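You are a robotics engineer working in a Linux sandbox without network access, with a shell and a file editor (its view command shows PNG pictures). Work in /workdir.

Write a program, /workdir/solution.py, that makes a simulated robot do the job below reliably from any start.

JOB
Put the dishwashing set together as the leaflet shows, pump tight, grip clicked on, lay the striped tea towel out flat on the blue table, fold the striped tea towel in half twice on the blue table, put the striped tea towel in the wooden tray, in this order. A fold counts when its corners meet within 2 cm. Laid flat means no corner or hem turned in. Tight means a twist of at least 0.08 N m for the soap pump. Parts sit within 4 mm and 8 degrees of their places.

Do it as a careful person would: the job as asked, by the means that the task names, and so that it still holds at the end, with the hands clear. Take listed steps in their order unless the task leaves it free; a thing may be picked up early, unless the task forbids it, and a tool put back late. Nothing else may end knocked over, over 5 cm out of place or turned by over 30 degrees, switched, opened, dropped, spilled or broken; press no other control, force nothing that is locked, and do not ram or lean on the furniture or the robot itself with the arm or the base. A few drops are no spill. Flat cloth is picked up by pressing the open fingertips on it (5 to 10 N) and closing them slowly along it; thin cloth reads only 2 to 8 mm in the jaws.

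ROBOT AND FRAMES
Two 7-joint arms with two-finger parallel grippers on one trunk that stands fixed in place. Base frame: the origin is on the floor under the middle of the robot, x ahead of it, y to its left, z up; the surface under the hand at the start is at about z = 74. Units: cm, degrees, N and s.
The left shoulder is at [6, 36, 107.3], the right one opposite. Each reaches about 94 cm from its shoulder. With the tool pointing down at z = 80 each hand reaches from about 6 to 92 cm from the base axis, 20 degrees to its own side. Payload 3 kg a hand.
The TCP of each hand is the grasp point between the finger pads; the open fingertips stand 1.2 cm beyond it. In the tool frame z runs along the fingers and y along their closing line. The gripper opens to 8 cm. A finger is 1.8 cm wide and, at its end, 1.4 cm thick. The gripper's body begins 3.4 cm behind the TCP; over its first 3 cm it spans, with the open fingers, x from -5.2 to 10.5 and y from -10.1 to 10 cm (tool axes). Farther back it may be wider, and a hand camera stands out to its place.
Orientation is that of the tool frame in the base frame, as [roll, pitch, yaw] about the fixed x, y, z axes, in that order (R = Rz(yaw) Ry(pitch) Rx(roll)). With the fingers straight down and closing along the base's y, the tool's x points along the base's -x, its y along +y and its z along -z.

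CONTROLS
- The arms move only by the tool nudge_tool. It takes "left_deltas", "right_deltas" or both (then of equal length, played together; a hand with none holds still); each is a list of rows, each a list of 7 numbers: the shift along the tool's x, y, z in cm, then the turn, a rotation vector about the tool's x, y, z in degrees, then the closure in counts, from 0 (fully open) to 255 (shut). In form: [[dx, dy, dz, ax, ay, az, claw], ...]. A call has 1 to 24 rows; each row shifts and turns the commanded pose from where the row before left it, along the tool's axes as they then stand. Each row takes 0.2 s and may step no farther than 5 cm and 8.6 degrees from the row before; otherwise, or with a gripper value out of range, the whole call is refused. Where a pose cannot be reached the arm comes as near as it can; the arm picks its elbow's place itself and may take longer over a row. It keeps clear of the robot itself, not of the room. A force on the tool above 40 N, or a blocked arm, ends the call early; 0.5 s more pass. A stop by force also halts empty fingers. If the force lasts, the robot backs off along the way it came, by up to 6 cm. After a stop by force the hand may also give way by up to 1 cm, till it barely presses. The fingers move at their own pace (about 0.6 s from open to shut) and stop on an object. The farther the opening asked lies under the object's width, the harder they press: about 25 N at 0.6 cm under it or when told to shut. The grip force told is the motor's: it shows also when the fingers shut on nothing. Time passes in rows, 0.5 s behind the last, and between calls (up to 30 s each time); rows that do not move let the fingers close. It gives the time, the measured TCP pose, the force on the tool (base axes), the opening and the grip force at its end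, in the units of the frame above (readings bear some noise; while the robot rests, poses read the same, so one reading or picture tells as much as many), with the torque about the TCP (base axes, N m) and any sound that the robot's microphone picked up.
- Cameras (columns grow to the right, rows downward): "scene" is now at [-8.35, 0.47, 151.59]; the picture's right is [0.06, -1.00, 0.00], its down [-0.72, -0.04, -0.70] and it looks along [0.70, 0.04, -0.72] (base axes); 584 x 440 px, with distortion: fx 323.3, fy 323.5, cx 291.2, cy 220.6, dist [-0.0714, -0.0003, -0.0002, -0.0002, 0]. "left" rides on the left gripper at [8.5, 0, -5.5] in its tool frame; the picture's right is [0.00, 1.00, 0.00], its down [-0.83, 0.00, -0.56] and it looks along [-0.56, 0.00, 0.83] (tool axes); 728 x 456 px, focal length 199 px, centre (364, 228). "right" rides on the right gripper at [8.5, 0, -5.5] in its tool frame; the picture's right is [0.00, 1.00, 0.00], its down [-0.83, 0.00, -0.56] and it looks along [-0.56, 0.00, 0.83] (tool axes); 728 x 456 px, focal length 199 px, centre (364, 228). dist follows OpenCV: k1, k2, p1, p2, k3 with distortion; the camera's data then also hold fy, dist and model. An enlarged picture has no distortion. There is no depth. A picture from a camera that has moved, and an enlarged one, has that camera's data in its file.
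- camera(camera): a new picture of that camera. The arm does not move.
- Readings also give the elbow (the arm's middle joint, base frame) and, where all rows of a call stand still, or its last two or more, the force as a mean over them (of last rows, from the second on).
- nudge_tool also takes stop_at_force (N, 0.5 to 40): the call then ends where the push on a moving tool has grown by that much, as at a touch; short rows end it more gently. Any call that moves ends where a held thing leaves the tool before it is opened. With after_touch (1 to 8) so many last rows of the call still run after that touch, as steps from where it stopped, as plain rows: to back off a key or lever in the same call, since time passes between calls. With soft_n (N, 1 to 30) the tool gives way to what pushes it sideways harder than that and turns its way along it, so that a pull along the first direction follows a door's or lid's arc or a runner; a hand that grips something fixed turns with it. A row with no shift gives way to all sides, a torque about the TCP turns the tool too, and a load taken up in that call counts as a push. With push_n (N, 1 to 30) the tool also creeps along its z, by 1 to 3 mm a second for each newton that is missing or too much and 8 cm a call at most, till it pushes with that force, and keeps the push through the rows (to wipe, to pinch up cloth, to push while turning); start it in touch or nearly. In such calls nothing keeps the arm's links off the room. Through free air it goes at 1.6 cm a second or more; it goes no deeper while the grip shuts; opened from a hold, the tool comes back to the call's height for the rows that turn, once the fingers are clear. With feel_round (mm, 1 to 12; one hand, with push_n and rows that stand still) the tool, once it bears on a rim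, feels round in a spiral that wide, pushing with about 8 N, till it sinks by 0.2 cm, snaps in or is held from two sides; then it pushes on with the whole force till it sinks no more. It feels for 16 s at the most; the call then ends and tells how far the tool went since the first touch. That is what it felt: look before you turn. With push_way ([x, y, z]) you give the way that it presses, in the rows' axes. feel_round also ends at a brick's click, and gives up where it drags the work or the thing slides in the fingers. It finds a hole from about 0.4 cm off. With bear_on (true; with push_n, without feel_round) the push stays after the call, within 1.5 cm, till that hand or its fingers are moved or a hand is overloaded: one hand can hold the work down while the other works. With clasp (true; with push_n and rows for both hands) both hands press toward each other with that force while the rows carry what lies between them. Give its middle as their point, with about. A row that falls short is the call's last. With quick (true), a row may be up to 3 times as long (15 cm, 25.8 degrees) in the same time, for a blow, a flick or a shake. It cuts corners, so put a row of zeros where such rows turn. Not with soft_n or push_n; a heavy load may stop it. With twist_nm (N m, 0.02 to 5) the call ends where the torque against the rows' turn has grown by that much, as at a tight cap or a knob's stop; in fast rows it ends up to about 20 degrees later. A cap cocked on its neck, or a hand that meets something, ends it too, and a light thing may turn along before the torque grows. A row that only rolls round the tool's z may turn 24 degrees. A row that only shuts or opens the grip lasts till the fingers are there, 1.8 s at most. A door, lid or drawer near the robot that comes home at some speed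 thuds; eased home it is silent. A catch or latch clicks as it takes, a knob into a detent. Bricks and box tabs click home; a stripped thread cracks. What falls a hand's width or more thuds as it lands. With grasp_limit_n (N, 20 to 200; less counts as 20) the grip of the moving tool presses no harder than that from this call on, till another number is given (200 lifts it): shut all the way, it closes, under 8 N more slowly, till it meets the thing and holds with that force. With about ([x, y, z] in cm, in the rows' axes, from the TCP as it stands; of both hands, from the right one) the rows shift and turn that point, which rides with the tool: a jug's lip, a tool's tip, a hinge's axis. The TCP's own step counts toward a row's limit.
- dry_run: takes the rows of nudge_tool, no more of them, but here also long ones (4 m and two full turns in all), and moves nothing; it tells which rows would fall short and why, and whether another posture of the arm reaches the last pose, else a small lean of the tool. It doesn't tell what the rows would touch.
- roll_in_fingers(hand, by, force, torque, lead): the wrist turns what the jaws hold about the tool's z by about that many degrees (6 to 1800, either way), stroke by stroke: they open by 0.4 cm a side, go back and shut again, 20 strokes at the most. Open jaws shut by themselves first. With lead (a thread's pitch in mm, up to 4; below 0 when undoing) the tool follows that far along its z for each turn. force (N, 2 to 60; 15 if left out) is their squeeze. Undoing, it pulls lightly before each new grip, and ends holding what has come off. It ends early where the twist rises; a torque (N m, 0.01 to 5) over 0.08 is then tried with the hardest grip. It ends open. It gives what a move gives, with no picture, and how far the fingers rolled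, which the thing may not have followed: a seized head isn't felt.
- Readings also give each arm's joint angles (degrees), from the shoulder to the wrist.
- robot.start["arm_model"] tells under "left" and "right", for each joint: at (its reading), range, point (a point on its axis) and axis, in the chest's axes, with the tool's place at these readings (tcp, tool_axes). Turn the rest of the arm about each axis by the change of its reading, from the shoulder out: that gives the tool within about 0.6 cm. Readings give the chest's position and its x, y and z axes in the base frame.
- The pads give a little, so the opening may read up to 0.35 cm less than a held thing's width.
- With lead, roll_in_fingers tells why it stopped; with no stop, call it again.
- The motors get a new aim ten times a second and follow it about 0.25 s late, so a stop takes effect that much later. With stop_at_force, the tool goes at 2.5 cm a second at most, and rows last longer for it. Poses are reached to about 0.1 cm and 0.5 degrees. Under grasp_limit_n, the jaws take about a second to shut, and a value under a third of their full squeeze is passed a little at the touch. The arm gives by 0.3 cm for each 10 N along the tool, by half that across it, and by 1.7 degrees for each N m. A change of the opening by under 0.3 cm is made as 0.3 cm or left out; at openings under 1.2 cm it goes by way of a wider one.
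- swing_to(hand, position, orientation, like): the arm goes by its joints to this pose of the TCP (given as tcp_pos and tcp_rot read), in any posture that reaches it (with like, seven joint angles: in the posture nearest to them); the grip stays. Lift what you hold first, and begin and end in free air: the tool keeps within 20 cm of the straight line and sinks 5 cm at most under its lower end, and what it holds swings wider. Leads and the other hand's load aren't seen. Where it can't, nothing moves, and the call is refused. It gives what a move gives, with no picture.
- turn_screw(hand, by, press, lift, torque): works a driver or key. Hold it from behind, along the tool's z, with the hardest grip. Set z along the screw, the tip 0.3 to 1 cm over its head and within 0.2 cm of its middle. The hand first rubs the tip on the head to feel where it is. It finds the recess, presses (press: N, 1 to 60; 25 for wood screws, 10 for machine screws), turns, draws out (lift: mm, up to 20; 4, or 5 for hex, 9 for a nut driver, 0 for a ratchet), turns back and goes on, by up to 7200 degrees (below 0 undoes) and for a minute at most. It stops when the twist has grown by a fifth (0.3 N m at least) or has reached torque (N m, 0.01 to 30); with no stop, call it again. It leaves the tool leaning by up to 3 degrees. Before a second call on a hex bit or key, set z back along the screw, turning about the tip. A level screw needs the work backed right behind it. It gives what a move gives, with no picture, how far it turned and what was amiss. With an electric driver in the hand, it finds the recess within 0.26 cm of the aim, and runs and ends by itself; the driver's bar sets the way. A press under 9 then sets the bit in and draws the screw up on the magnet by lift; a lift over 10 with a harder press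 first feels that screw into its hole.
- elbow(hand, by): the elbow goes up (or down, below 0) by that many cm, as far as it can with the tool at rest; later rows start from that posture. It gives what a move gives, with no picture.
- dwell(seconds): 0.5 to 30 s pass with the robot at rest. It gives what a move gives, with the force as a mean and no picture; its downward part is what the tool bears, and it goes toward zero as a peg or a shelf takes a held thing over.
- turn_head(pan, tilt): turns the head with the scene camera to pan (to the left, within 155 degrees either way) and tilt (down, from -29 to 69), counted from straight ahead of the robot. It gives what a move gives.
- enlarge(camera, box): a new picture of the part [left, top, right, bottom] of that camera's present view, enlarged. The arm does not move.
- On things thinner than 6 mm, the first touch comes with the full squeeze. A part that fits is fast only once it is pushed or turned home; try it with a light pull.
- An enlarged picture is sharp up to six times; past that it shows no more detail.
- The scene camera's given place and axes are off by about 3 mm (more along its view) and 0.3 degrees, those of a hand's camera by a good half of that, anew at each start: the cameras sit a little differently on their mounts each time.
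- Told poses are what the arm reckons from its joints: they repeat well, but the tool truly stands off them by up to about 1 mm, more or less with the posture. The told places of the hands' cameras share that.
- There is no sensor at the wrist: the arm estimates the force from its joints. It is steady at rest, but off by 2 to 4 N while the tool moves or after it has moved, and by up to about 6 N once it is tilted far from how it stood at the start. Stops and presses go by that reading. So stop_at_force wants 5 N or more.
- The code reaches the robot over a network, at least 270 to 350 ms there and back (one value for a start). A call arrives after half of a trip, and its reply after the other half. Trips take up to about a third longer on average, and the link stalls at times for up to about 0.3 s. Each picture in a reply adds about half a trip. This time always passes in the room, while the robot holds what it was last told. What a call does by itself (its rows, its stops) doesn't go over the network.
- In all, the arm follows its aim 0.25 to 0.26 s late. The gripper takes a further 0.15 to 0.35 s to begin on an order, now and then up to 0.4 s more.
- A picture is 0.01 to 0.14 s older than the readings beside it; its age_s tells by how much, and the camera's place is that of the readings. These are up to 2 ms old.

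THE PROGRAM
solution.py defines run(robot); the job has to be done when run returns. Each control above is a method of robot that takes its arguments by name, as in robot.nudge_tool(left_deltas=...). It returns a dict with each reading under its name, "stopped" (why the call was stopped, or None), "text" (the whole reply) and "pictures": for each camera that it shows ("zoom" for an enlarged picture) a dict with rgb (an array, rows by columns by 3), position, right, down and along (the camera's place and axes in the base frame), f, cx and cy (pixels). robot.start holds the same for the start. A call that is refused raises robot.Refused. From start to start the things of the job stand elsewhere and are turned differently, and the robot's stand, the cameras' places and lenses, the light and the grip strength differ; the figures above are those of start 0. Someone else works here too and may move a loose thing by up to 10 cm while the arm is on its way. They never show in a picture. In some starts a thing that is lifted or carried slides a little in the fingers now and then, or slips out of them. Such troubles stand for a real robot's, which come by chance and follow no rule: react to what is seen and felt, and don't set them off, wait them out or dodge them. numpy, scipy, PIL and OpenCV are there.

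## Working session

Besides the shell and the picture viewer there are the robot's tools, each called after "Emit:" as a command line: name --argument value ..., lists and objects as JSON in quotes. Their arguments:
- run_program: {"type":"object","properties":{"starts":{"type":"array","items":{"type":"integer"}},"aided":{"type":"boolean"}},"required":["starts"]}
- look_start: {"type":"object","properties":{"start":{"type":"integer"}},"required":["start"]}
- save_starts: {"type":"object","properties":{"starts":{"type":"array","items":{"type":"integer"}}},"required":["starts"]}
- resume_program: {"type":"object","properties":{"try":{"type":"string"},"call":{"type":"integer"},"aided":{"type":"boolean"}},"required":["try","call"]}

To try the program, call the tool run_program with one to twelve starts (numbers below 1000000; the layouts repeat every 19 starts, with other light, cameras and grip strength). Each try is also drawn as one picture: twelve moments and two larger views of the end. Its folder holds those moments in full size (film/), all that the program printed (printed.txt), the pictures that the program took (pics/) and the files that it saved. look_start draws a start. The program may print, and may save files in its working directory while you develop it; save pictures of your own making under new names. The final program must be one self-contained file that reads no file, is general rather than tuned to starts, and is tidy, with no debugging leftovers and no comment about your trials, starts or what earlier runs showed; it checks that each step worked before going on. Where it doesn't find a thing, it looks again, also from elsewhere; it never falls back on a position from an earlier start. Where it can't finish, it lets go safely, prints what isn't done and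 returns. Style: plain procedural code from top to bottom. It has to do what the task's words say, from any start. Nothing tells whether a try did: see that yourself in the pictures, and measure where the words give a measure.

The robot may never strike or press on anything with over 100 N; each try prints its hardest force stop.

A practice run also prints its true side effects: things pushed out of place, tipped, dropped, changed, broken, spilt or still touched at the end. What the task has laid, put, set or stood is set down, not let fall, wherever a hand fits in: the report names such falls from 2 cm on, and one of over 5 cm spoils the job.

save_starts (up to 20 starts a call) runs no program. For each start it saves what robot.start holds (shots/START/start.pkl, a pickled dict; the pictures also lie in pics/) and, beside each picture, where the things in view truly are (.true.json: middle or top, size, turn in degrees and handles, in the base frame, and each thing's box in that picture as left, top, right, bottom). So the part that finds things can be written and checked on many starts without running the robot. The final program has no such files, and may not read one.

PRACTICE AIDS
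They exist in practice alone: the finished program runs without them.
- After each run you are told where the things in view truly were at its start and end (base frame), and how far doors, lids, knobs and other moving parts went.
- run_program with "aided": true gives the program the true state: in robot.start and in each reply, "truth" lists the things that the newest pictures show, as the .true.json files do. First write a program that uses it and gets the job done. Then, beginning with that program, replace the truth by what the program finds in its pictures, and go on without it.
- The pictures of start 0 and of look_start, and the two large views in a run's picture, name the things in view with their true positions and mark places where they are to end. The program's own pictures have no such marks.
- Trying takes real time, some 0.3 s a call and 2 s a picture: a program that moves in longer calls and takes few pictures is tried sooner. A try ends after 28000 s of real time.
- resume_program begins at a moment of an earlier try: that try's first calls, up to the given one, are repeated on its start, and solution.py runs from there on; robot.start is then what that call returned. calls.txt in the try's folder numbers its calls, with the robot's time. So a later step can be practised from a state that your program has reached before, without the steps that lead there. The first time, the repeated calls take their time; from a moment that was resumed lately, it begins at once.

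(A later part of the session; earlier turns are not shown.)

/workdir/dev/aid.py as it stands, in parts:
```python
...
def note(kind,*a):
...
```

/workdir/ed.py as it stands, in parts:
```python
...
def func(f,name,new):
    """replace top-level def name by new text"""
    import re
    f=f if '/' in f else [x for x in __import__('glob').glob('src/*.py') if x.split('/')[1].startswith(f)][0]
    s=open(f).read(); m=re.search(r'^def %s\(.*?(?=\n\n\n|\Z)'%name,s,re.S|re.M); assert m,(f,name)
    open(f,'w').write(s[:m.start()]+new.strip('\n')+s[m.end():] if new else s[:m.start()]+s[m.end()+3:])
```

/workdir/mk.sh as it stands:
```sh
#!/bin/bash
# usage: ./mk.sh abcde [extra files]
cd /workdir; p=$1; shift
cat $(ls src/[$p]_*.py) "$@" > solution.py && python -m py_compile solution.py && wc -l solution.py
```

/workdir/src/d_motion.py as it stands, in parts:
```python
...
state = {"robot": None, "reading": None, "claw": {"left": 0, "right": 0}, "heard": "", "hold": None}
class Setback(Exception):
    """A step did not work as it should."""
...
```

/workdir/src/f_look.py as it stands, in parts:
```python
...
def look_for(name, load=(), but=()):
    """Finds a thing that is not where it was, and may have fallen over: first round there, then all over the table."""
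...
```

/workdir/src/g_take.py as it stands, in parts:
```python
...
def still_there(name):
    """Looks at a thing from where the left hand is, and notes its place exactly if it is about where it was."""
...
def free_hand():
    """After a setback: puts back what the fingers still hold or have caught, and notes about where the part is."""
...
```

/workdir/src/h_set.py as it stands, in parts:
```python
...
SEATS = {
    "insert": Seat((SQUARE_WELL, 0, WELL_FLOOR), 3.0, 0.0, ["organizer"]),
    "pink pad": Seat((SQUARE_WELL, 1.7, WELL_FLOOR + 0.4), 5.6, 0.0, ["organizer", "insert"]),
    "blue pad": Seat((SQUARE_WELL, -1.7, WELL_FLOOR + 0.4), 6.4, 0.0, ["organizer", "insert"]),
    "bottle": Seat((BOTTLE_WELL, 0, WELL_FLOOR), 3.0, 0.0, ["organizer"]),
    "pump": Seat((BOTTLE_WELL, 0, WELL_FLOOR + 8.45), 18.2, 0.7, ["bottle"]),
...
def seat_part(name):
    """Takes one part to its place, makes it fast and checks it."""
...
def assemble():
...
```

```bash
cd /workdir && cat src/h_set.py dev/aid.py dev/e6.py
```

```text
# ---------------------------------------------------------------- the dishwashing set

# Each part's seat in the organizer's frame; the height of the rim that it has to pass; how far over its seat it is
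# let go, where the fingers do not fit in with it or it has yet to be screwed down; and the things under it.
Seat = namedtuple("Seat", "place rim over under")
SEATS = {
    "insert": Seat((SQUARE_WELL, 0, WELL_FLOOR), 3.0, 0.0, ["organizer"]),
    "pink pad": Seat((SQUARE_WELL, 1.7, WELL_FLOOR + 0.4), 5.6, 0.0, ["organizer", "insert"]),
    "blue pad": Seat((SQUARE_WELL, -1.7, WELL_FLOOR + 0.4), 6.4, 0.0, ["organizer", "insert"]),
    "bottle": Seat((BOTTLE_WELL, 0, WELL_FLOOR), 3.0, 0.0, ["organizer"]),
    "pump": Seat((BOTTLE_WELL, 0, WELL_FLOOR + 8.45), 18.2, 0.7, ["bottle"]),
    "cup": Seat((CUP_WELL, 0, WELL_FLOOR), 3.0, 0.25, ["organizer"]),
    "cake": Seat((CUP_WELL, 0, WELL_FLOOR + 0.4), 3.9, 1.8, ["organizer", "cup"]),
    "brush head": Seat((CUP_WELL, 0, WELL_FLOOR + 1.6), 3.9, 0.0, ["cup", "cake"]),
    "brush grip": Seat((CUP_WELL, 0, WELL_FLOOR + 5.2), 7.2, 0.0, ["brush head"]),
}
THREAD_PITCH, THREAD_TURNS = 0.3, 2


def seat_of(name):
    return world["things"]["organizer"] @ shift(*SEATS[name].place)


def hold_for(name, frame):
    return STANDING_HOLDS[name] if frame[2, 2] > 0.75 else LYING_HOLDS[name]


def plan_seating(name, frame):
    return plan_carry(hold_for(name, frame), frame, raised(seat_of(name), SEATS[name].over), SEATS[name].under)


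def over_seat(name, put):
    """The tool pose nearest to put in which the held part is in line with its seat, where it is let go."""
    seat = raised(seat_of(name), SEATS[name].over)
    yaw = heading((inverse(seat) @ put @ state["held"])[:2, 1]) - 90
    return seat @ turn(z=yaw if state["hold"].yaws is ANY_YAW else 180 * round(yaw / 180)) @ inverse(state["held"])


def organizer_stayed(name):
    """Sees from over the seat whether the organizer, or the bottle in it, has stayed. If not, it is found anew."""
    target = "bottle" if name == "pump" else "organizer"
    frame = world["things"][target]
    view = look("left", middle_of(target), radius_of(target) + 1)
    others = bodies(target, name) + [(MODELS[name], tool("left") @ state["held"])]
    score, frame = judge([view], target, frame, resting_ways(target, frame), others, (0.6, 0.3, 0.1))
    note("target", target, score, frame)
    if score < 0.8 * FOUND:
        look_for("organizer", load(), [name])
    elif score > 1.5 * FOUND and target == "organizer":
        set_place(target, frame)
    return score >= 0.8 * FOUND


def press_down(force, rows=3, **options):
    command("nudge_tool", left_deltas=[[0, 0, 0, 0, 0, 0, state["claw"]["left"]]] * rows, push_n=force,
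            push_way=(-tool("left")[2, :3]).tolist(), **options)


def lower_on_seat(name, put):
    """Carries the held part over its seat and lowers it, feeling round if it meets a rim. It is still held then."""
    seat = SEATS[name]
    depth = seat.rim - seat.place[2] - seat.over
    slack = np.clip(depth / 2, 0.4, 0.8)
    carry(raised(over_seat(name, put), depth + 3))
    if not organizer_stayed(name):
        carry(raised(over_seat(name, put), depth + 3))
    if name != "pump":
        allow_for_slide()
    goal = over_seat(name, put)
    move("left", raised(goal, depth + 2.5))
    note("above", name)
    move("left", raised(goal, 0.05), step=0.3, stop_at_force=6)
    if tool("left")[2, 3] - goal[2, 3] > slack and name != "brush grip" and holds_part():
        note("feel", name)
        press_down(8, feel_round=5)
    note("lowered", name, tool("left")[2, 3] - goal[2, 3])
    if not holds_part():
        raise Setback(f"the {name} slipped in the fingers")
    if not (click_on() if name == "brush grip" else tool("left")[2, 3] - goal[2, 3] < slack):
        move("left", raised(goal, depth + 3), step=1.0)
        raise Setback(f"the {name} did not go into its place")


def click_on():
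    """Presses the held grip on to the brush head till it is heard to snap."""
    for options in (dict(force=15, rows=8), dict(force=22, feel_round=4), dict(force=30, rows=8)):
        if "snap" not in state["heard"]:
            press_down(**options)
    return "snap" in state["heard"]


def seen_on_seat(name):
    """Looks down on the seat. Gives how well the part shows there, upright or leaning, and its frame."""
    seat = seat_of(name) @ turn(z=heading((inverse(seat_of(name)) @ world["things"][name])[:2, 1]) - 90)
    top = max(own_points(["organizer", *world["seated"]])[:, 2].max(), middle_of(name, seat)[2] + 3)
    travel("left", pointing_down([*seat[:2, 3], top + 5], pose_numbers("left", tool("left"))[3]) @ shift(x=-5))
    view = look("left", middle_of(name, seat), radius_of(name) + 2)
    others = bodies(name, "organizer", "cup")
    ways = resting_ways(name, seat) + [[0, 0, 0.2, 0, 0, 0]]
    upright = judge([view], name, seat, ways, others, (0.7, 0.4, 0.2, 0.1))
    ways += [[0, 0, 0.4, 0, 0, 0], [0, 0, 0, 6, 0, 0], [0, 0, 0, 0, 6, 0]]
    leaning = max((judge([view], name, raised(seat, 1) @ turn(x=x, y=y), ways, others, (1.5, 0.8, 0.4, 0.2))
                   for x, y in ((0, 0), (20, 0), (-20, 0), (0, 20), (0, -20))), key=lambda match: match[0])
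    note("verify", name, *upright, upright[1][:3, 3] - seat[:3, 3], leaning[0], np.degrees(np.arccos(leaning[1][2, 2])))
    return leaning if leaning[0] > upright[0] + 0.1 else upright


def half_turn_grasp(spout):
    """The pose, on the pump's collar and clear of the spout, from which the wrist can turn half round."""
    grasps = [pointing_down(world["things"]["pump"][:3, 3] + [0, 0, 1.95], spout + side + skew)
              for side in (0, 180) for skew in (0, -15, 15, -28, 28)]
    return min(grasps, key=lambda grasp: max(abs(wrist_turn("left", grasp) - 90), 40))


def roll(angle, step, **options):
    count = int(np.ceil(abs(angle) / step))
    return command("nudge_tool", left_deltas=[[0, 0, 0, 0, 0, angle / count, state["claw"]["left"]]] * count, **options)


def screw_pump():
    """Turns the pump down, pressing so that the bottle is held by its foot, and on till the spout points to the side."""
    pump = seen_on_seat("pump")[1]
    spout = heading(pump[:2, 1])
    world["things"]["pump"] = shift(*raised(seat_of("pump"), 0.6)[:3, 3]) @ turn(z=spout - 90)
    least = 360 * THREAD_TURNS + 120
    remaining, turned = least + (spout - least - heading(-seat_of("pump")[:2, 1]) - 8) % 360, 0
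    state["claw"]["left"] = claw_for(5.6)
    travel("left", raised(half_turn_grasp(spout), 5.5))
    while turned < 360 * (THREAD_TURNS + 4):
        grasp = half_turn_grasp(spout)
        move("left", raised(grasp, 5.5))
        if move("left", grasp, step=0.5, stop_at_force=10):
            raise Setback("the hand met the pump's spout")
        if not 3.2 < set_fingers("left", 0, grasp_limit_n=60) < 3.9:
            raise Setback("the fingers missed the pump's collar")
        stroke = min(remaining, 180)
        press_down(10)
        roll(stroke, 7.6, push_n=10 if turned + stroke < 360 * THREAD_TURNS - 90 else 20)
        remaining, turned, spout = remaining - stroke, turned + stroke, spout - stroke
        note("turned", turned, fmt(pose_numbers("left", tool("left"))), state["reading"]["left_ft_torque"])
        tight = remaining == 0 and twist_holds()
        remaining = remaining or 352
        grasp = tool("left")
        set_fingers("left", 5.6)
        move("left", raised(grasp, 5.5))
        down = THREAD_PITCH * max(THREAD_TURNS - turned / 360, 0)
        world["things"]["pump"] = shift(*raised(seat_of("pump"), down)[:3, 3]) @ turn(z=spout - 90)
        if tight:
            return
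    raise Setback("the pump did not get tight")


def twist_holds():
    """Takes a fresh grip on the collar and tells whether the pump then stands a good twist."""
    set_fingers("left", 4.4)
    set_fingers("left", 0)
    press_down(25)
    stopped = roll(16, 1.5, push_n=25, twist_nm=0.14)["stopped"]
    note("twist", stopped)
    return "torque" in (stopped or "")


def make_room(name):
    """Moves the part to where the hand can take it properly, or else moves a neighbour out of the way."""
    loose = [part for part in SEATS if part not in world["seated"]]
    for part in sorted(loose, key=lambda part: np.linalg.norm(middle_of(part) - middle_of(name))):
        if move_aside(part, lambda frame: part != name or plan_seating(name, frame) is not None):
            look_for(part)
            return
    raise Setback(f"the hand has no room to take the {name} to its place")


def seat_part(name):
    """Takes one part to its place, makes it fast and checks it."""
    for _ in range(4):
        plan = plan_seating(name, world["things"][name])
        if plan:
            break
        make_room(name)
    else:
        raise Setback(f"the hand has no room to take the {name} to its place")
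    hold = hold_for(name, world["things"][name])
    grip_part(hold, approach(hold, plan[0]))
    state["heard"] = ""
    lower_on_seat(name, plan[1])
    let_go(0.8 if name == "pump" else 0.4)
    if name == "pump":
        screw_pump()
    score, frame = seen_on_seat(name)
    offset = inverse(seat_of(name)) @ frame
    if score < FOUND or np.abs(offset[:2, 3]).max() > 0.6 or offset[2, 3] > 0.8 or offset[2, 2] < 0.97:
        world["things"][name] = frame
        raise Setback(f"the {name} does not sit in its place")
    world["things"][name] = seat_of(name) @ turn(z=heading(offset[:2, 1]) - 90)
    world["seated"].append(name)
    note("seated", name)


def assemble():
    for name in SEATS:
        for attempt in range(7):
            try:
                seat_part(name)
                break
            except Setback as setback:
                note("SETBACK", setback)
                free_hand()
                part = state["hold"].part
                if "does not sit" not in str(setback) or not still_there(part):
                    look_for(part)
        else:
            raise Setback(f"the {name} could not be put in its place")


NAMES={'stoneware organizer':'organizer','drain insert':'insert','amber soap bottle':'bottle','brush cup':'cup','dish soap cake':'cake','pot brush head':'brush head','pot brush grip':'brush grip','pump stand':'stand'}
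def tr(name): return [t for t in state['reading']['truth'] if t['name']==name]
def brief(t): return (t['centre'],t['yaw'],t['tilt'])
def show(tag,h='left'):
    r=state['reading']; n=pose_numbers(h,tool(h))
    print(tag,'t',r['t'],np.round(n,2).tolist(),'F',r[h+'_contact_force'],'T',r[h+'_ft_torque'],'w',r[h+'_grip_width'],r[h+'_gripper_force'],r['stopped'] or '',[l for l in r['text'].split('\n') if 'sound' in l or 'heard' in l or 'felt' in l] or '')
def joints(h='left'): return state['reading'][h+'_joint angles']
def zoom_box(c,P,rad,W,H):
    u,v=project(c,P); z=(np.array(P)-c['position'])@c['along']
    hh=min(max(c['f']*rad/z,H/12),H/2); hw=hh*W/H
    u=np.clip(u,hw,W-hw); v=np.clip(v,hh,H-hh)
    return [int(b) for b in (u-hw,v-hh,u+hw,v+hh)]
def zoom_hand(h,P,rad):
    T=tool(h); R=T[:3,:3]
    c=dict(position=apply(T,[8.5,0,-5.5]),right=R@[0,1,0],down=R@[-.827,0,-.562],along=R@[-.562,0,.827],f=198.9,cx=364,cy=228)
    return state['robot'].enlarge(camera=h,box=zoom_box(c,P,rad,728,456))['pictures']['zoom']
def zoom_scene(P,rad):
    c={k:np.array(v) for k,v in state['scene'].items() if k in('position','right','down','along','f','cx','cy')}
    return state['robot'].enlarge(camera='scene',box=zoom_box(c,P,rad,584,440))['pictures']['zoom']
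def aided_world():
    W=world['things']; W.clear(); pads=[]
    for t in state['reading']['truth']:
        if t['name'] in NAMES: W[NAMES[t['name']]]=shift(*t['centre'][:2],t['foot_top_z'][0])@turn(z=t['yaw'])
        if t['name']=='scouring pad': pads.append(shift(*t['centre'][:2],t['foot_top_z'][0])@turn(z=t['yaw']))
        if t['name']=='leaflet':
            F=shift(*t['centre'][:2],74)@turn(z=t['yaw'])
            world['fixed']=apply(F,[[a,-9.65+s*.4,s] for a in np.arange(-21,21.1,1.) for s in np.arange(0,26.6,1.)])
        if t['name']=='striped tea towel':
            c=np.array(t['corners'])[:,:2]; m=c.mean(0)
            world['towel']=np.array([[*(m+(a+(b-a)*s-m)*k),74+h] for a,b in zip(c,np.roll(c,1,0)) for s in np.linspace(0,1,12) for k,h in ((1,1),(1,3),(.7,5),(.3,7))])
    if len(pads)==2: W['pink pad'],W['blue pad']=pads
    for t in tr('soap pump'): state['pump']=t
def begin(robot):
    state['robot']=robot; state['reading']=robot.start
    if 'scene' in robot.start.get('pictures',{}): state['scene']=robot.start['pictures']['scene']
    for h in ('left','right'):
        state['claw'][h]=claw_for(opening(h)) if robot.start[h+'_gripper_force']<5 else 255
TRUE={v:k for k,v in NAMES.items()}; TRUE.update({'pink pad':'scouring pad','blue pad':'scouring pad','pump':'soap pump','tray':'wooden tray'})
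VERB={'find':0,'recheck':0,'plan':0,'grip':0,'above':0}
def truth_of(name,frame):
    c=middle_of(name,frame); T=[t for t in state['reading'].get('truth',[]) if t['name']==TRUE.get(name) and 'centre' in t]
    return (min(T,key=lambda t:np.linalg.norm(c-t['centre'])),c) if T else (None,c)
def err(name,frame):
    if frame is None: return 'none'
    t,c=truth_of(name,frame)
    if t is None: return '@'+fmt(c)
    e=c-t['centre']; s='e'+fmt(e@tool('left')[:3,:3])
    if name in('organizer','insert','pink pad','blue pad'): s+=' y%.1f'%wrap(heading(frame[:,0])-t['yaw'],360 if name=='organizer' else 180)
    if t['tilt']>1 : s+=' tilt%d/%d'%(t['tilt'],np.degrees(np.arccos(np.clip(frame[2,2],-1,1))))
    return s
def fmt(a,n=2): return '['+' '.join('%.*f'%(n,x) for x in np.ravel(a))+']'
LOG=open('log.txt','w')
def say(*a):
    LOG.write('%6.1f '%state['reading']['t']+' '.join(str(x) for x in a)+'\n'); LOG.flush()
def sounds():
    r=state['reading']; return {k:v for k,v in r.items() if 'sound' in k or 'heard' in k or 'felt' in k or 'feel' in k} or ''
def note(kind,*a):
    r=state['reading']
    if kind in('find','recheck','target'): say(kind,a[0],'%.2f'%a[1],err(a[0],a[2]))
    elif kind=='calibrate': say(kind,fmt(a[0][2:]),fmt(a[1],3))
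    elif kind=='plan': say(kind,a[0],'%.2f'%a[1],*[fmt(pose_numbers('left',p),0) for p in a[2:]])
    elif kind=='verify': say(kind,a[0],'%.2f'%a[1],err(a[0],a[2]),'off',fmt(a[3]),'lean %.2f %.0f'%a[4:])
    elif kind=='grip': say(kind,a[0],opening('left'),r['left_gripper_force'],'q',fmt(joints(),0))
    elif kind=='held':
        name,kept,score,d=a; H=tool('left'); say(kind,name,'w',opening('left'),'kin',err(name,H@state['held']),'%.2f %.2f slide %.2f'%(kept,score,d))
    elif kind in('above','lowered','seated','feel'):
        t,_=truth_of(a[0],world['things'][a[0]] if kind=='seated' else tool('left')@state['held']); o=tr('stoneware organizer'); rel=''
        if t and o: rel=fmt(apply(inverse(shift(*o[0]['centre'][:2],74)@turn(z=o[0]['yaw'])),t['centre']))+' yaw %d tilt %d'%(t['yaw']-o[0]['yaw'],t['tilt'])
        say(kind,a[0],*['%.2f'%x for x in a[1:]],rel,'F',r['left_contact_force'],(r['stopped'] or '')[:50])
    else: say(kind,*a)
_command=command
def command(name,**k):
    r=_command(name,**k)
    extra=[l for l in r.get('text','').split('\n') if any(w in l for w in('sound','heard','click','thud','crack','left the','short'))]
    if extra or (r.get('stopped') and 'stop_at_force' not in k): say('   !',name,(r.get('stopped') or '')[:130],[e[:150] for e in extra if not e.startswith('stopped')])
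    return r
def run(robot):
    begin(robot)
    try:
        survey(); assemble()
    except Setback as e: say('GAVE UP',e)
    look('left',middle_of('organizer'),14)
    park('left'); look('scene',middle_of('organizer'),14)
```

```bash
cd /workdir && cat src/c_fit.py src/c_gfind.py
```

```text
# ---------------------------------------------------------------- fitting shapes to pictures

def project(view, points):
    offset = np.asarray(points, float) - view["position"]
    depth = np.maximum(offset @ view["along"], 0.1)
    return np.stack([view["cx"] + view["f"] * (offset @ view["right"]) / depth,
                     view["cy"] + view["f"] * (offset @ view["down"]) / depth], -1)


def inside(view, pixels, margin=2):
    height, width = view["rgb"].shape[:2]
    return ((pixels >= margin) & (pixels < [width - margin, height - margin])).all(-1)


def sample(image, pixels, border=cv2.BORDER_REPLICATE):
    """The image at a 2-d array of pixel places."""
    return cv2.remap(image, (pixels - 0.5).astype(np.float32), None, cv2.INTER_LINEAR, borderMode=border)


def shades(rgb):
    """Logarithmic brightness, red against green, and blue against both."""
    red, green, blue = np.moveaxis(np.log(cv2.GaussianBlur(rgb.astype(np.float32), (0, 0), 1.0) + 12), -1, 0)
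    return np.dstack([(red + green + blue) / 3, red - green, blue - (red + green) / 2])


def unhidden(view, points, bodies):
    """Which of the points the camera sees past the bodies, each (model, frame)."""
    steps = np.r_[0.25:3:0.15, 3:15:0.4]
    rays = points[:, None] + unit(view["position"] - points)[:, None] * steps[:, None]
    seen = inside(view, project(view, points))
    for shape, frame in bodies:
        local = apply(inverse(frame), rays)
        near = ((local > shape["points"].min(0) - 0.1) & (local < shape["points"].max(0) + 0.1)).all(-1)
        hit = np.zeros(near.shape, bool)
        hit[near] = distance(shape["solids"], local[near]) < -0.03
        seen &= ~hit.any(1)
    return seen


def outline(view, shape, frame, others=()):
    """Points on the edges that a thing shows to the camera, and the edges' directions."""
    eye = apply(inverse(frame), view["position"])
    starts = list(shape["lines"])
    ends = [np.roll(line, -1, 0) for line in shape["lines"]]
    for body in shape["solids"]:
        rings, normals = body["rings"], body["normals"]
        front = ((eye - body["middles"]) * normals).sum(-1) > 0
        sharp = (normals[1:] * normals[:-1]).sum(-1) < 0.5
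        around = (front[1:] != front[:-1]) | (sharp & front[1:])
        upward = front != np.roll(front, 1, 1)
        starts += [rings[1:-1][around], rings[:-1][upward]]
        ends += [np.roll(rings, -1, 1)[1:-1][around], rings[1:][upward]]
    spacing = np.ptp(shape["points"], axis=0).max() / 35
    points, ways = along_segments(np.concatenate(starts), np.concatenate(ends), spacing)
    points, ways = apply(frame, points), ways @ frame[:3, :3].T
    seen = unhidden(view, points, [(shape, frame), *others])
    return points[seen], ways[seen]


def edge_profiles(view, points, ways, reach):
    """How edge-like the picture is across each outline point, within reach (cm) to either side."""
    pixels = project(view, points)
    tangent = unit(project(view, points + 0.01 * ways) - pixels)
    normal = tangent[:, ::-1] * [1, -1]
    scale = view["f"] / np.median((points - view["position"]) @ view["along"])
    step = max(0.5, reach * scale / 40)
    offsets = np.arange(-40, 41) * step
    strip = sum(sample(view["shades"], pixels[:, None] + normal[:, None] * offsets[:, None] + tangent[:, None] * side)
                for side in (-2, 0, 2)) / 3
    slope = ndimage.gaussian_filter1d(strip, 1.0, axis=1, order=1) / step
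    strength = np.linalg.norm(slope * [1.0, 2.0, 2.0], axis=-1)
    strongest = ndimage.maximum_filter1d(strength, int(max(0.2 * scale, 6) / step) | 1, axis=1)
    return strength / (strongest + 0.012), normal / step


def moved(frame, ways, amounts):
    """The frame after shifts along, and turns about, axes through its origin: each way is 6 numbers."""
    step = np.asarray(amounts) @ np.asarray(ways, float)
    return shift(*frame[:3, 3] + step[:3]) @ turn(*step[3:]) @ shift(*-frame[:3, 3]) @ frame


def fit(views, shape, frame, ways, others=(), spreads=(1.0, 0.4, 0.15)):
    """Moves the frame by about the ways till the outline lies on edges. Gives it, and the share that does."""
    quality = 0.0
    for spread in spreads:
        tables, slopes = [], []
        for view in views:
            points, directions = outline(view, shape, frame, [*others, *view["blockers"]])
            if len(points) < 8:
                continue
            motions = np.array([apply(moved(frame, [way], [0.01]) @ inverse(frame), points) for way in ways])
            reach = 250 * spread * np.linalg.norm(motions - points, axis=-1).max()
            table, normal = edge_profiles(view, points, directions, reach)
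            tables.append(table)
            slopes.append(100 * ((project(view, motions) - project(view, points)) * normal).sum(-1))
        if not tables:
            return frame, 0.0
        table, slope = np.concatenate(tables), np.concatenate(slopes, axis=1)
        rows = np.arange(len(table))
        best, sigma = np.zeros(len(ways)), np.full(len(ways), spread)
        for blur in (2.5, 2.0, 1.5, 1.0, 0.7, 0.5, 0.5):
            trials = best + sigma * RANDOM.standard_normal((400, len(ways)))
            trials[0] = best
            smooth = ndimage.gaussian_filter1d(table, blur, axis=1)
            score = smooth[rows, np.clip(np.rint(trials @ slope) + 40, 0, 80).astype(int)].mean(1)
            elite = trials[np.argsort(0.002 * (trials ** 2).sum(1) / spread ** 2 - score)[:16]]
            best, sigma = elite[:6].mean(0), elite.std(0) + 0.02 * spread
        frame = moved(frame, ways, best)
        quality = table[rows, np.clip(np.rint(best @ slope) + 40, 0, 80).astype(int)].mean()
    return frame, quality


# ---------------------------------------------------------------- finding things in pictures

def floor_grid(xs, ys, step):
    return np.stack(np.meshgrid(np.arange(*xs, step), np.arange(*ys, step), [TABLE], indexing="ij"), -1)[:, :, 0]


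def as_view(picture, blockers=(), table_blueness=None):
    """A picture with its shades, counted from the table's. In a wide view the table is the bluest large patch."""
    view = {key: np.array(picture[key], float) for key in ("position", "right", "down", "along", "f", "cx", "cy")}
    tones = shades(picture["rgb"])
    flat = tones[::3, ::3].reshape(-1, 3)
    flat = flat[(flat[:, 2] - flat[:, 1] < 0.55) & (flat[:, 0] >= min(4.0, np.median(flat[:, 0])))]
    blueness = flat[:, 2] - flat[:, 1]
    if table_blueness is None:
        table_blueness = np.percentile(blueness, 97) - 0.02
    misfit = np.abs(blueness - table_blueness)
    table = np.median(flat[misfit < max(0.04, np.percentile(misfit, 1))], axis=0)
    view.update(rgb=picture["rgb"], shades=tones - table, table_blueness=table[2] - table[1],
                blockers=list(blockers), likeness={})
    return view


def likeness(view, name):
    """For each pixel, from 0 to 1: how much it has the thing's colour rather than the table's."""
    if name not in view["likeness"]:
        own, table = (np.exp(-0.5 * (((view["shades"] - mean) / spread) ** 2).sum(-1))
                      for mean, spread in (COLOURS[name], COLOURS["table"]))
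        view["likeness"][name] = (own / (own + table + 0.03)).astype(np.float32)
    return view["likeness"][name]


def silhouette(view, bodies):
    mask = np.zeros(view["rgb"].shape[:2], np.uint8)
    for shape, frame in bodies:
        for body in shape["solids"]:
            pixels = project(view, apply(frame, body["rings"].reshape(-1, 3)))
            cv2.fillConvexPoly(mask, cv2.convexHull(np.clip(pixels, -2e4, 2e4).astype(np.int32)), 1)
    return mask > 0


def coloured_points(name, count):
    """Points on the thing that have its colour: all but the pump's tube, which hangs below its frame."""
    points = MODELS[name]["points"]
    return RANDOM.choice(points[points[:, 2] > -0.1], count)


def colour_share(views, name, frame, others):
    """How far the thing's colour fills its outline and ends there, from 0 to 1."""
    points = apply(frame, coloured_points(name, 300))
    points += 0.12 * (points.mean(0) - points)
    within, around = [], []
    for view in views:
        chances, hiding = likeness(view, name), others + view["blockers"]
        within.append(sample(chances, project(view, points)[None])[0][unhidden(view, points, hiding)])
        scale = view["f"] / np.linalg.norm(points.mean(0) - view["position"])
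        away = cv2.distanceTransform(1 - silhouette(view, [(MODELS[name], frame)]).astype(np.uint8), cv2.DIST_L2, 3) / scale
        around.append(chances[(away > 0.3) & (away < 1.0) & ~silhouette(view, hiding)])
    within, around = np.concatenate(within), np.concatenate(around)
    return within.sum() / max(len(within), 100) * (1 - 0.8 * around.sum() / max(len(around), 1))


def tube_share(views, frame, others):
    """How much of the lying pump's tube shows as a pale line that differs from both its sides, from 0 to 1."""
    points = apply(frame, np.outer(np.linspace(-6.5, -0.5, 20), [0, 0, 1]))
    collar = dict(MODELS["pump"], solids=MODELS["pump"]["solids"][1:])
    across = 0.7 * unit(np.cross(frame[:3, 2], [0, 0, 1]))
    shown = []
    for view in views:
        line, one, other = sample(view["shades"], project(view, points + np.array([0 * across, across, -across])[:, None]))
        contrast = np.minimum(*(np.linalg.norm((line - side) * [1, 2, 2], axis=1) for side in (one, other)))
        pale = (contrast > 0.06) & (line[:, 0] > -0.6) & (np.abs(line[:, 1:] - [0.13, -0.15]) < 0.15).all(1)
        shown += list(pale[unhidden(view, points, [(collar, frame), *others, *view["blockers"]])])
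    return min(1.5 * (sum(shown) + 2) / (len(shown) + 3), 1)


def on_table(name, rotation):
    """The thing turned so, lying on the table at the base frame's origin."""
    points = apply(rotation, MODELS[name]["points"])
    return shift(z=TABLE - points[:, 2].min()) @ rotation


def table_ways(yaws):
    """The ways in which a thing's place on the table may differ from a guess."""
    slides = [[0.6, 0, 0, 0, 0, 0], [0, 0.6, 0, 0, 0, 0]]
    return slides if yaws is ROUND else slides + [[0, 0, 0, 0, 0, 0.4 * yaws.step]]


def resting_ways(name, frame):
    """The same for a thing at the frame. The pump may also have rolled."""
    upright_and_round = RESTS[name][0][1] is ROUND and frame[2, 2] > 0.9
    ways = table_ways(ROUND if upright_and_round else range(0, 360, 6) if name in ("organizer", "tray") else FULL_TURN)
    return ways + [[0, 0, 0, *8 * frame[:3, 2]]] if name == "pump" and frame[2, 2] < 0.9 else ways


def likely_places(views, name, rest, yaws, area, others):
    """The few places in the area where the thing's colour shows best."""
    size = np.ptp(MODELS[name]["points"], axis=0).max()
    grid = floor_grid(*area, np.clip(size / 10, 0.7, 1.5)).reshape(-1, 3) * [1, 1, 0]
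    points = coloured_points(name, 30 + int(2 * size))
    maps = []
    for view in views:
        chances = np.minimum(likeness(view, name), np.where(silhouette(view, others + view["blockers"]), 0.3, 1))
        window = int(3 * size * view["f"] / (view["position"][2] - TABLE))
        maps.append((chances * (1 - ndimage.uniform_filter(chances, window))).astype(np.float32))
    frames = [turn(z=yaw) @ on_table(name, rest) for yaw in yaws]
    scores = np.zeros((len(frames), len(grid)))
    for scored, frame in zip(scores, frames):
        shown = np.zeros(len(grid))
        for view, chances in zip(views, maps):
            pixels = project(view, grid[:, None] + apply(frame, points))
            scored += sample(chances, pixels, cv2.BORDER_CONSTANT).mean(1)
            shown += inside(view, pixels, 0).mean(1)
        scored /= np.maximum(shown, 0.8) + 0.1
    places, floor = [], max(0.15, 0.55 * scores.max())
    while scores.max() > floor and len(places) < min(6 + len(yaws), 30):
        which, where = np.unravel_index(scores.argmax(), scores.shape)
        places.append(shift(*grid[where]) @ frames[which])
        alike = np.abs(wrap(np.subtract(yaws, yaws[which]))) < 25
        scores[np.ix_(alike, np.linalg.norm(grid - grid[where], axis=1) < max(2.5, size / 4))] = 0
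    return places


def judge(views, name, frame, ways, others, spreads=(1.0, 0.4, 0.15)):
    """Fits the thing from a guess. Gives how well edges and colour agree (0 to 1), and its frame."""
    frame, quality = fit(views, MODELS[name], frame, ways, others, spreads)
    if name == "pump" and frame[2, 2] < 0.9:
        quality *= 0.4 + 0.6 * tube_share(views, frame, others)
    return quality * colour_share(views, name, frame, others), frame


def search(views, name, rests, area, others):
    """The best match for the thing in the area, ((x from, to), (y from, to)), as judge gives it."""
    matches = [(*judge(views, name, place, table_ways(yaws), others, (1.6, 0.7)), yaws)
               for rest, yaws in rests for place in likely_places(views, name, rest, yaws, area, others)]
    if not matches:
        return 0.0, None
    _, frame, yaws = max(matches, key=lambda match: match[0])
    best = judge(views, name, frame, table_ways(yaws), others)
    sizes = np.ptp(MODELS[name]["points"], axis=0)
    length = frame[:3, :3] @ np.where(sizes == sizes.max(), sizes, 0) * [1, 1, 0]
    for _ in range(2):
        if yaws is ROUND:
            guesses = [shift(x, y) @ best[1] for x, y in ((1.3, 0), (-1.3, 0), (0, 1.3), (0, -1.3))]
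        else:
            guesses = [moved(best[1], [[*length, 0, 0, 0], [0, 0, 0, 0, 0, 1]], [along, yaw])
                       for along in (-0.1, 0, 0.1) for yaw in (0, 90, 180)]
        best = max([best] + [judge(views, name, guess, table_ways(yaws), others, (1.4, 0.5, 0.2)) for guess in guesses],
                   key=lambda match: match[0])
    return best


def table_area(view):
    """Where the blue table's top is: (front, back), (right, left)."""
    grid = floor_grid((10, 130), (-110, 120), 0.5)
    blue = sample(likeness(view, "table"), project(view, grid), cv2.BORDER_CONSTANT) > 0.25
    cover = ndimage.uniform_filter(blue.astype(float), (122, 240), mode="constant")
    guess = shift(*grid[np.unravel_index(cover.argmax(), cover.shape)] + [0.5, 0, 0])
    x, y = fit([view], MODELS["table"], guess, table_ways(ROUND))[0][:2, 3]
    return (x - 30, x + 30), (y - 60, y + 60)


def find_leaflet(view, area):
    """The leaflet's foot is where a stretch of its width hides the table, with blue before and beside it."""
    (_, back), (right, left) = area
    board = np.array([[0.51 * z, y, z] for y in np.arange(-25.5, 26) for z in (-2, -1, 1, 2, 4, 6)])
    signs = np.where((np.abs(board[:, 1]) < 21) & (board[:, 2] > 0), -1, 1)
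    grid = floor_grid((back - 35, back - 10), (right + 20, left - 20), 0.5).reshape(-1, 3)
    blue = sample(likeness(view, "table"), project(view, grid[:, None] + board))
    return fit([view], MODELS["leaflet"], shift(*grid[(blue @ signs).argmax()]), table_ways(range(0, 360, 6)))[0]
```

```bash
cd /workdir && python - <<'E'
from ed import *
func('h_','assemble','''def assemble():
    for name in SEATS:
        for attempt in range(7):
            state["hold"] = STANDING_HOLDS[name]
            try:
                seat_part(name)
                break
            except Setback as setback:
                note("SETBACK", setback)
                free_hand()
                if not still_there(state["hold"].part):
                    look_for(state["hold"].part)
        else:
            raise Setback(f"the {name} could not be put in its place")
''')
E
./mk.sh a-h dev/aid.py dev/e6.py; cat dev/lib0.py dev/e3.py; cat ed.py lg.sh
```

```text
1372 solution.py
import numpy as np, cv2, pickle, time
from scipy.spatial.transform import Rotation as Rot
robot=None; last=None; closure={'left':0,'right':0}
def rpy(a): return Rot.from_euler('xyz',a,degrees=True).as_matrix()
def rv(a): return Rot.from_rotvec(np.asarray(a,float),degrees=True).as_matrix()
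def down(yaw=0,tilt=0,side=0):
    return rv([0,0,yaw])@rpy([180,0,180])@rv([0,tilt,0])@rv([side,0,0])
def pose(h): return np.array(last[h+'_tcp_pos'],float),rpy(last[h+'_tcp_rot'])
def call(name,**k):
    global last
    r=getattr(robot,name)(**k)
    if 'left_tcp_pos' in r: last=r
    return r
def rows_to(p,R,q,S,c,n=None,step=4.5,turn=8):
    a=Rot.from_matrix(R.T@S).as_rotvec(degrees=True)
    n=n or max(1,int(np.ceil(max(np.linalg.norm(q-p)/step,np.linalg.norm(a)/turn))))
    out=[]
    for i in range(n):
        Ri=R@rv(a*i/n)
        out.append([*map(float,Ri.T@(q-p)/n),*map(float,a/n),int(c)])
    return out
def send(rows,**k):
    n=len(next(iter(rows.values())))
    for i in range(0,n,24):
        r=call('nudge_tool',**{h+'_deltas':v[i:i+24] for h,v in rows.items()},**k)
        if r['stopped']: print('STOPPED',r['stopped']); break
    return r
def move(h,q,S=None,c=None,step=4.5,turn=8,**k):
    p,R=pose(h)
    if c is not None: closure[h]=c
    return send({h:rows_to(p,R,np.array(q,float),R if S is None else S,closure[h],step=step,turn=turn)},**k)
def move2(goals,step=4.5,turn=8,**k):
    g={h:(*pose(h),np.array(q,float),pose(h)[1] if S is None else S) for h,(q,S) in goals.items()}
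    n=max(len(rows_to(*v,0,step=step,turn=turn)) for v in g.values())
    return send({h:rows_to(*v,closure[h],n=n) for h,v in g.items()},**k)
def grip(h,w,**k):
    closure[h]=int(round(np.clip(255*(1-w/8),0,255)))
    return send({h:[[0,0,0,0,0,0,closure[h]]]},**k)
def swing(h,q,S,**k):
    return call('swing_to',hand=h,position=[float(x) for x in q],orientation=[float(x) for x in Rot.from_matrix(S).as_euler('xyz',degrees=True)],**k)
def show(h,tag=''):
    print(tag,'t',last['t'],h,last[h+'_tcp_pos'],last[h+'_tcp_rot'],'F',last[h+'_contact_force'],'T',last[h+'_ft_torque'],'w',last[h+'_grip_width'],last[h+'_gripper_force'],'q',last[h+'_joint angles'],last['stopped'] or '',[l for l in last['text'].split('\n') if 'sound' in l or 'heard' in l])
def thing(name,r=None):
    return [t for t in (r or last)['truth'] if t['name']==name]
def snap(cam): return robot.camera(camera=cam)['pictures'][cam]
def zoom(cam,box): return robot.enlarge(camera=cam,box=[int(b) for b in box])['pictures']['zoom']
def camof(h):
    p,R=pose(h)
    return dict(position=p+R@[8.5,0,-5.5],right=R@[0,1,0],down=R@[-.827,0,-.562],along=R@[-.562,0,.827],f=198.9,cx=364,cy=228)
def proj(c,P):
    d=np.asarray(P,float)-c['position']
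    z=d@c['along']; x=d@c['right']/z; y=d@c['down']/z
    if 'dist' in c:
        r2=x*x+y*y; s=1+c['dist'][0]*r2+c['dist'][1]*r2*r2; x=x*s; y=y*s
    return np.stack([c['cx']+c['f']*x,c['cy']+c.get('fy',c['f'])*y],-1)
def zoom_at(cam,P,rad):
    c=camof(cam) if cam!='scene' else scene_cam
    W,H=(728,456) if cam!='scene' else (584,440)
    u,v=proj(c,P); z=(np.array(P)-c['position'])@c['along']
    hh=min(max(c['f']*rad/z,H/12),H/2); hw=hh*W/H
    u=np.clip(u,hw,W-hw); v=np.clip(v,hh,H-hh)
    return zoom(cam,[u-hw,v-hh,u+hw,v+hh])
def begin(r):
    global robot,last,scene_cam
    robot=r; last=r.start
    for h in closure: closure[h]=int(round(255*(1-last[h+'_grip_width']/8.01))) if last[h+'_gripper_force']<5 else 255
    if 'scene' in last.get('pictures',{}): scene_cam=last['pictures']['scene']
def tow(tag=''):
    t=thing('striped tea towel')
    if t: print(tag,last['t'],*[v for k,v in t[0].items() if k in('own_corners','lies_open','top_z')],last['left_grip_width'],last['right_grip_width'])
    return np.array(t[0]['own_corners']) if t else None
def pinch(g,w=8,n=8,f=7,z0=84):
    c0=int(255*(1-w/8))
    for h in g: closure[h]=c0
    move2({h:([xy[0],xy[1],z0],down(yaw)) for h,(xy,yaw) in g.items()})
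    move2({h:([xy[0],xy[1],75.9],down(yaw)) for h,(xy,yaw) in g.items()})
    send({h:[[0,0,0,0,0,0,c0]]*3+[[0,0,0,0,0,0,int(k)] for k in np.linspace(c0,255,n+1)[1:]] for h in g},push_n=f)
    for h in g: closure[h]=255
def release(hs,w=5):
    for h in hs: closure[h]=int(255*(1-w/8))
    send({h:[[0,0,0,0,0,0,closure[h]]]+[[0,0,-3,0,0,0,closure[h]]]*3 for h in hs})
def unit(v): return v/np.linalg.norm(v)
def run(r):
    begin(r)
    C=tow(); tr=np.array(thing('tray')[0]['top']); xf=tr[0]-19; y0=tr[1]-30
    W=lambda u,v,z:[xf+u,y0+v,z]
    move2({'left':([48,22,103],down(-90,-75)),'right':([48,-12,103],down(90))})
    zoom_at('left',[48,-12,111],14)
    move('right',[48,-12,103],down(-60)); zoom_at('left',[48,-12,111],14)
    move('right',[48,-12,103],down(0))
    move('left',[40,30,105],down(0))
    grip('right',0); move('right',[tr[0],tr[1]-5,85],down(90)); move('right',[tr[0],tr[1]-5,76.2]); move('right',[tr[0],tr[1]-39.5,76.2],step=2.5); move('right',[tr[0],tr[1]-35,90],down(0))
    cen=np.array(thing('striped tea towel')[0]['centre'])
    P=C[3][:2]+unit(cen[:2]-C[3][:2])*5
    pinch({'right':(P,0)},n=4)
    move('right',[P[0],P[1]-3,120]); move('right',W(14,50,124)); C=tow('hang')
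    L=124-C[:,2].min(); k=C[:,2].argmin()
    move('right',W(14,50,74+L)); move('right',W(14,50-L*.9,80),step=3)
    release(['right']); move('right',W(14,5,100))
    C=tow('tail'); A=C[k]
    pinch({'left':(A[:2]+[0,-2.5],-90)},w=6,n=5)
    move('left',W(14,45,105)); move('left',W(14,20,126)); C=tow('hang2')
    move('left',W(14,20,122)); move('left',W(14,60,88),step=3); C=tow('tail2')
    c=C[(k+2)%4]; move('right',[c[0],c[1],92],down(0)); snap('right')
    pinch({'right':(c[:2]+[0,2.5],90)},w=6,n=5)
    move2({'left':(W(28,57,104),None),'right':(W(28,13,104),None)}); tow('diag'); snap('scene')
    move2({'left':(W(28,57,97),None),'right':(W(28,13,97),None)})
    move2({'left':(W(5,57,77),None),'right':(W(5,13,78),None)},step=2.5)
    release(['right']); move('right',W(15,25,98),down(0)); snap('right'); C=tow('laid')
    d=C[3-k]; mid=C.mean(0)
    pinch({'right':(d[:2]+unit(mid[:2]-d[:2])*2.5,0)},w=6,n=5)
    move2({'left':(W(20,54,100),None),'right':(W(25,20,100),None)})
    move2({'left':(W(32,54,108),None),'right':(W(32,16,108),down(45))}); tow('edge'); snap('scene')
    move2({'left':(W(36,54,101),None),'right':(W(36,16,101),None)})
    move2({'left':(W(5,54,76),None),'right':(W(5,16,76),None)},step=2.5)
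    release(['left','right'])
    move2({'left':(W(8,75,100),down(0)),'right':(W(14,35,105),down(0))}); tow('free'); snap('right')
def sub(f,a,b,n=1):
    f=f if '/' in f else [x for x in __import__('glob').glob('src/*.py') if x.split('/')[1].startswith(f)][0]
    s=open(f).read(); assert a in s,(f,a); open(f,'w').write(s.replace(a,b,n))
def func(f,name,new):
    """replace top-level def name by new text"""
    import re
    f=f if '/' in f else [x for x in __import__('glob').glob('src/*.py') if x.split('/')[1].startswith(f)][0]
    s=open(f).read(); m=re.search(r'^def %s\(.*?(?=\n\n\n|\Z)'%name,s,re.S|re.M); assert m,(f,name)
    open(f,'w').write(s[:m.start()]+new.strip('\n')+s[m.end():] if new else s[:m.start()]+s[m.end()+3:])
#!/bin/bash
# lg.sh run pattern [starts]
r=$1; p=$2; shift 2
for d in runs/${r}_start*; do s=${d##*start}; if [ $# -gt 0 ] && [[ ! " $* " =~ " $s " ]]; then continue; fi; echo "== $s"; grep -E "$p" $d/log.txt | sed 's/-0\.00/0/g; s/0\.00\b/0/g; s/  */ /g' | cut -c1-${W:-170}; done
```

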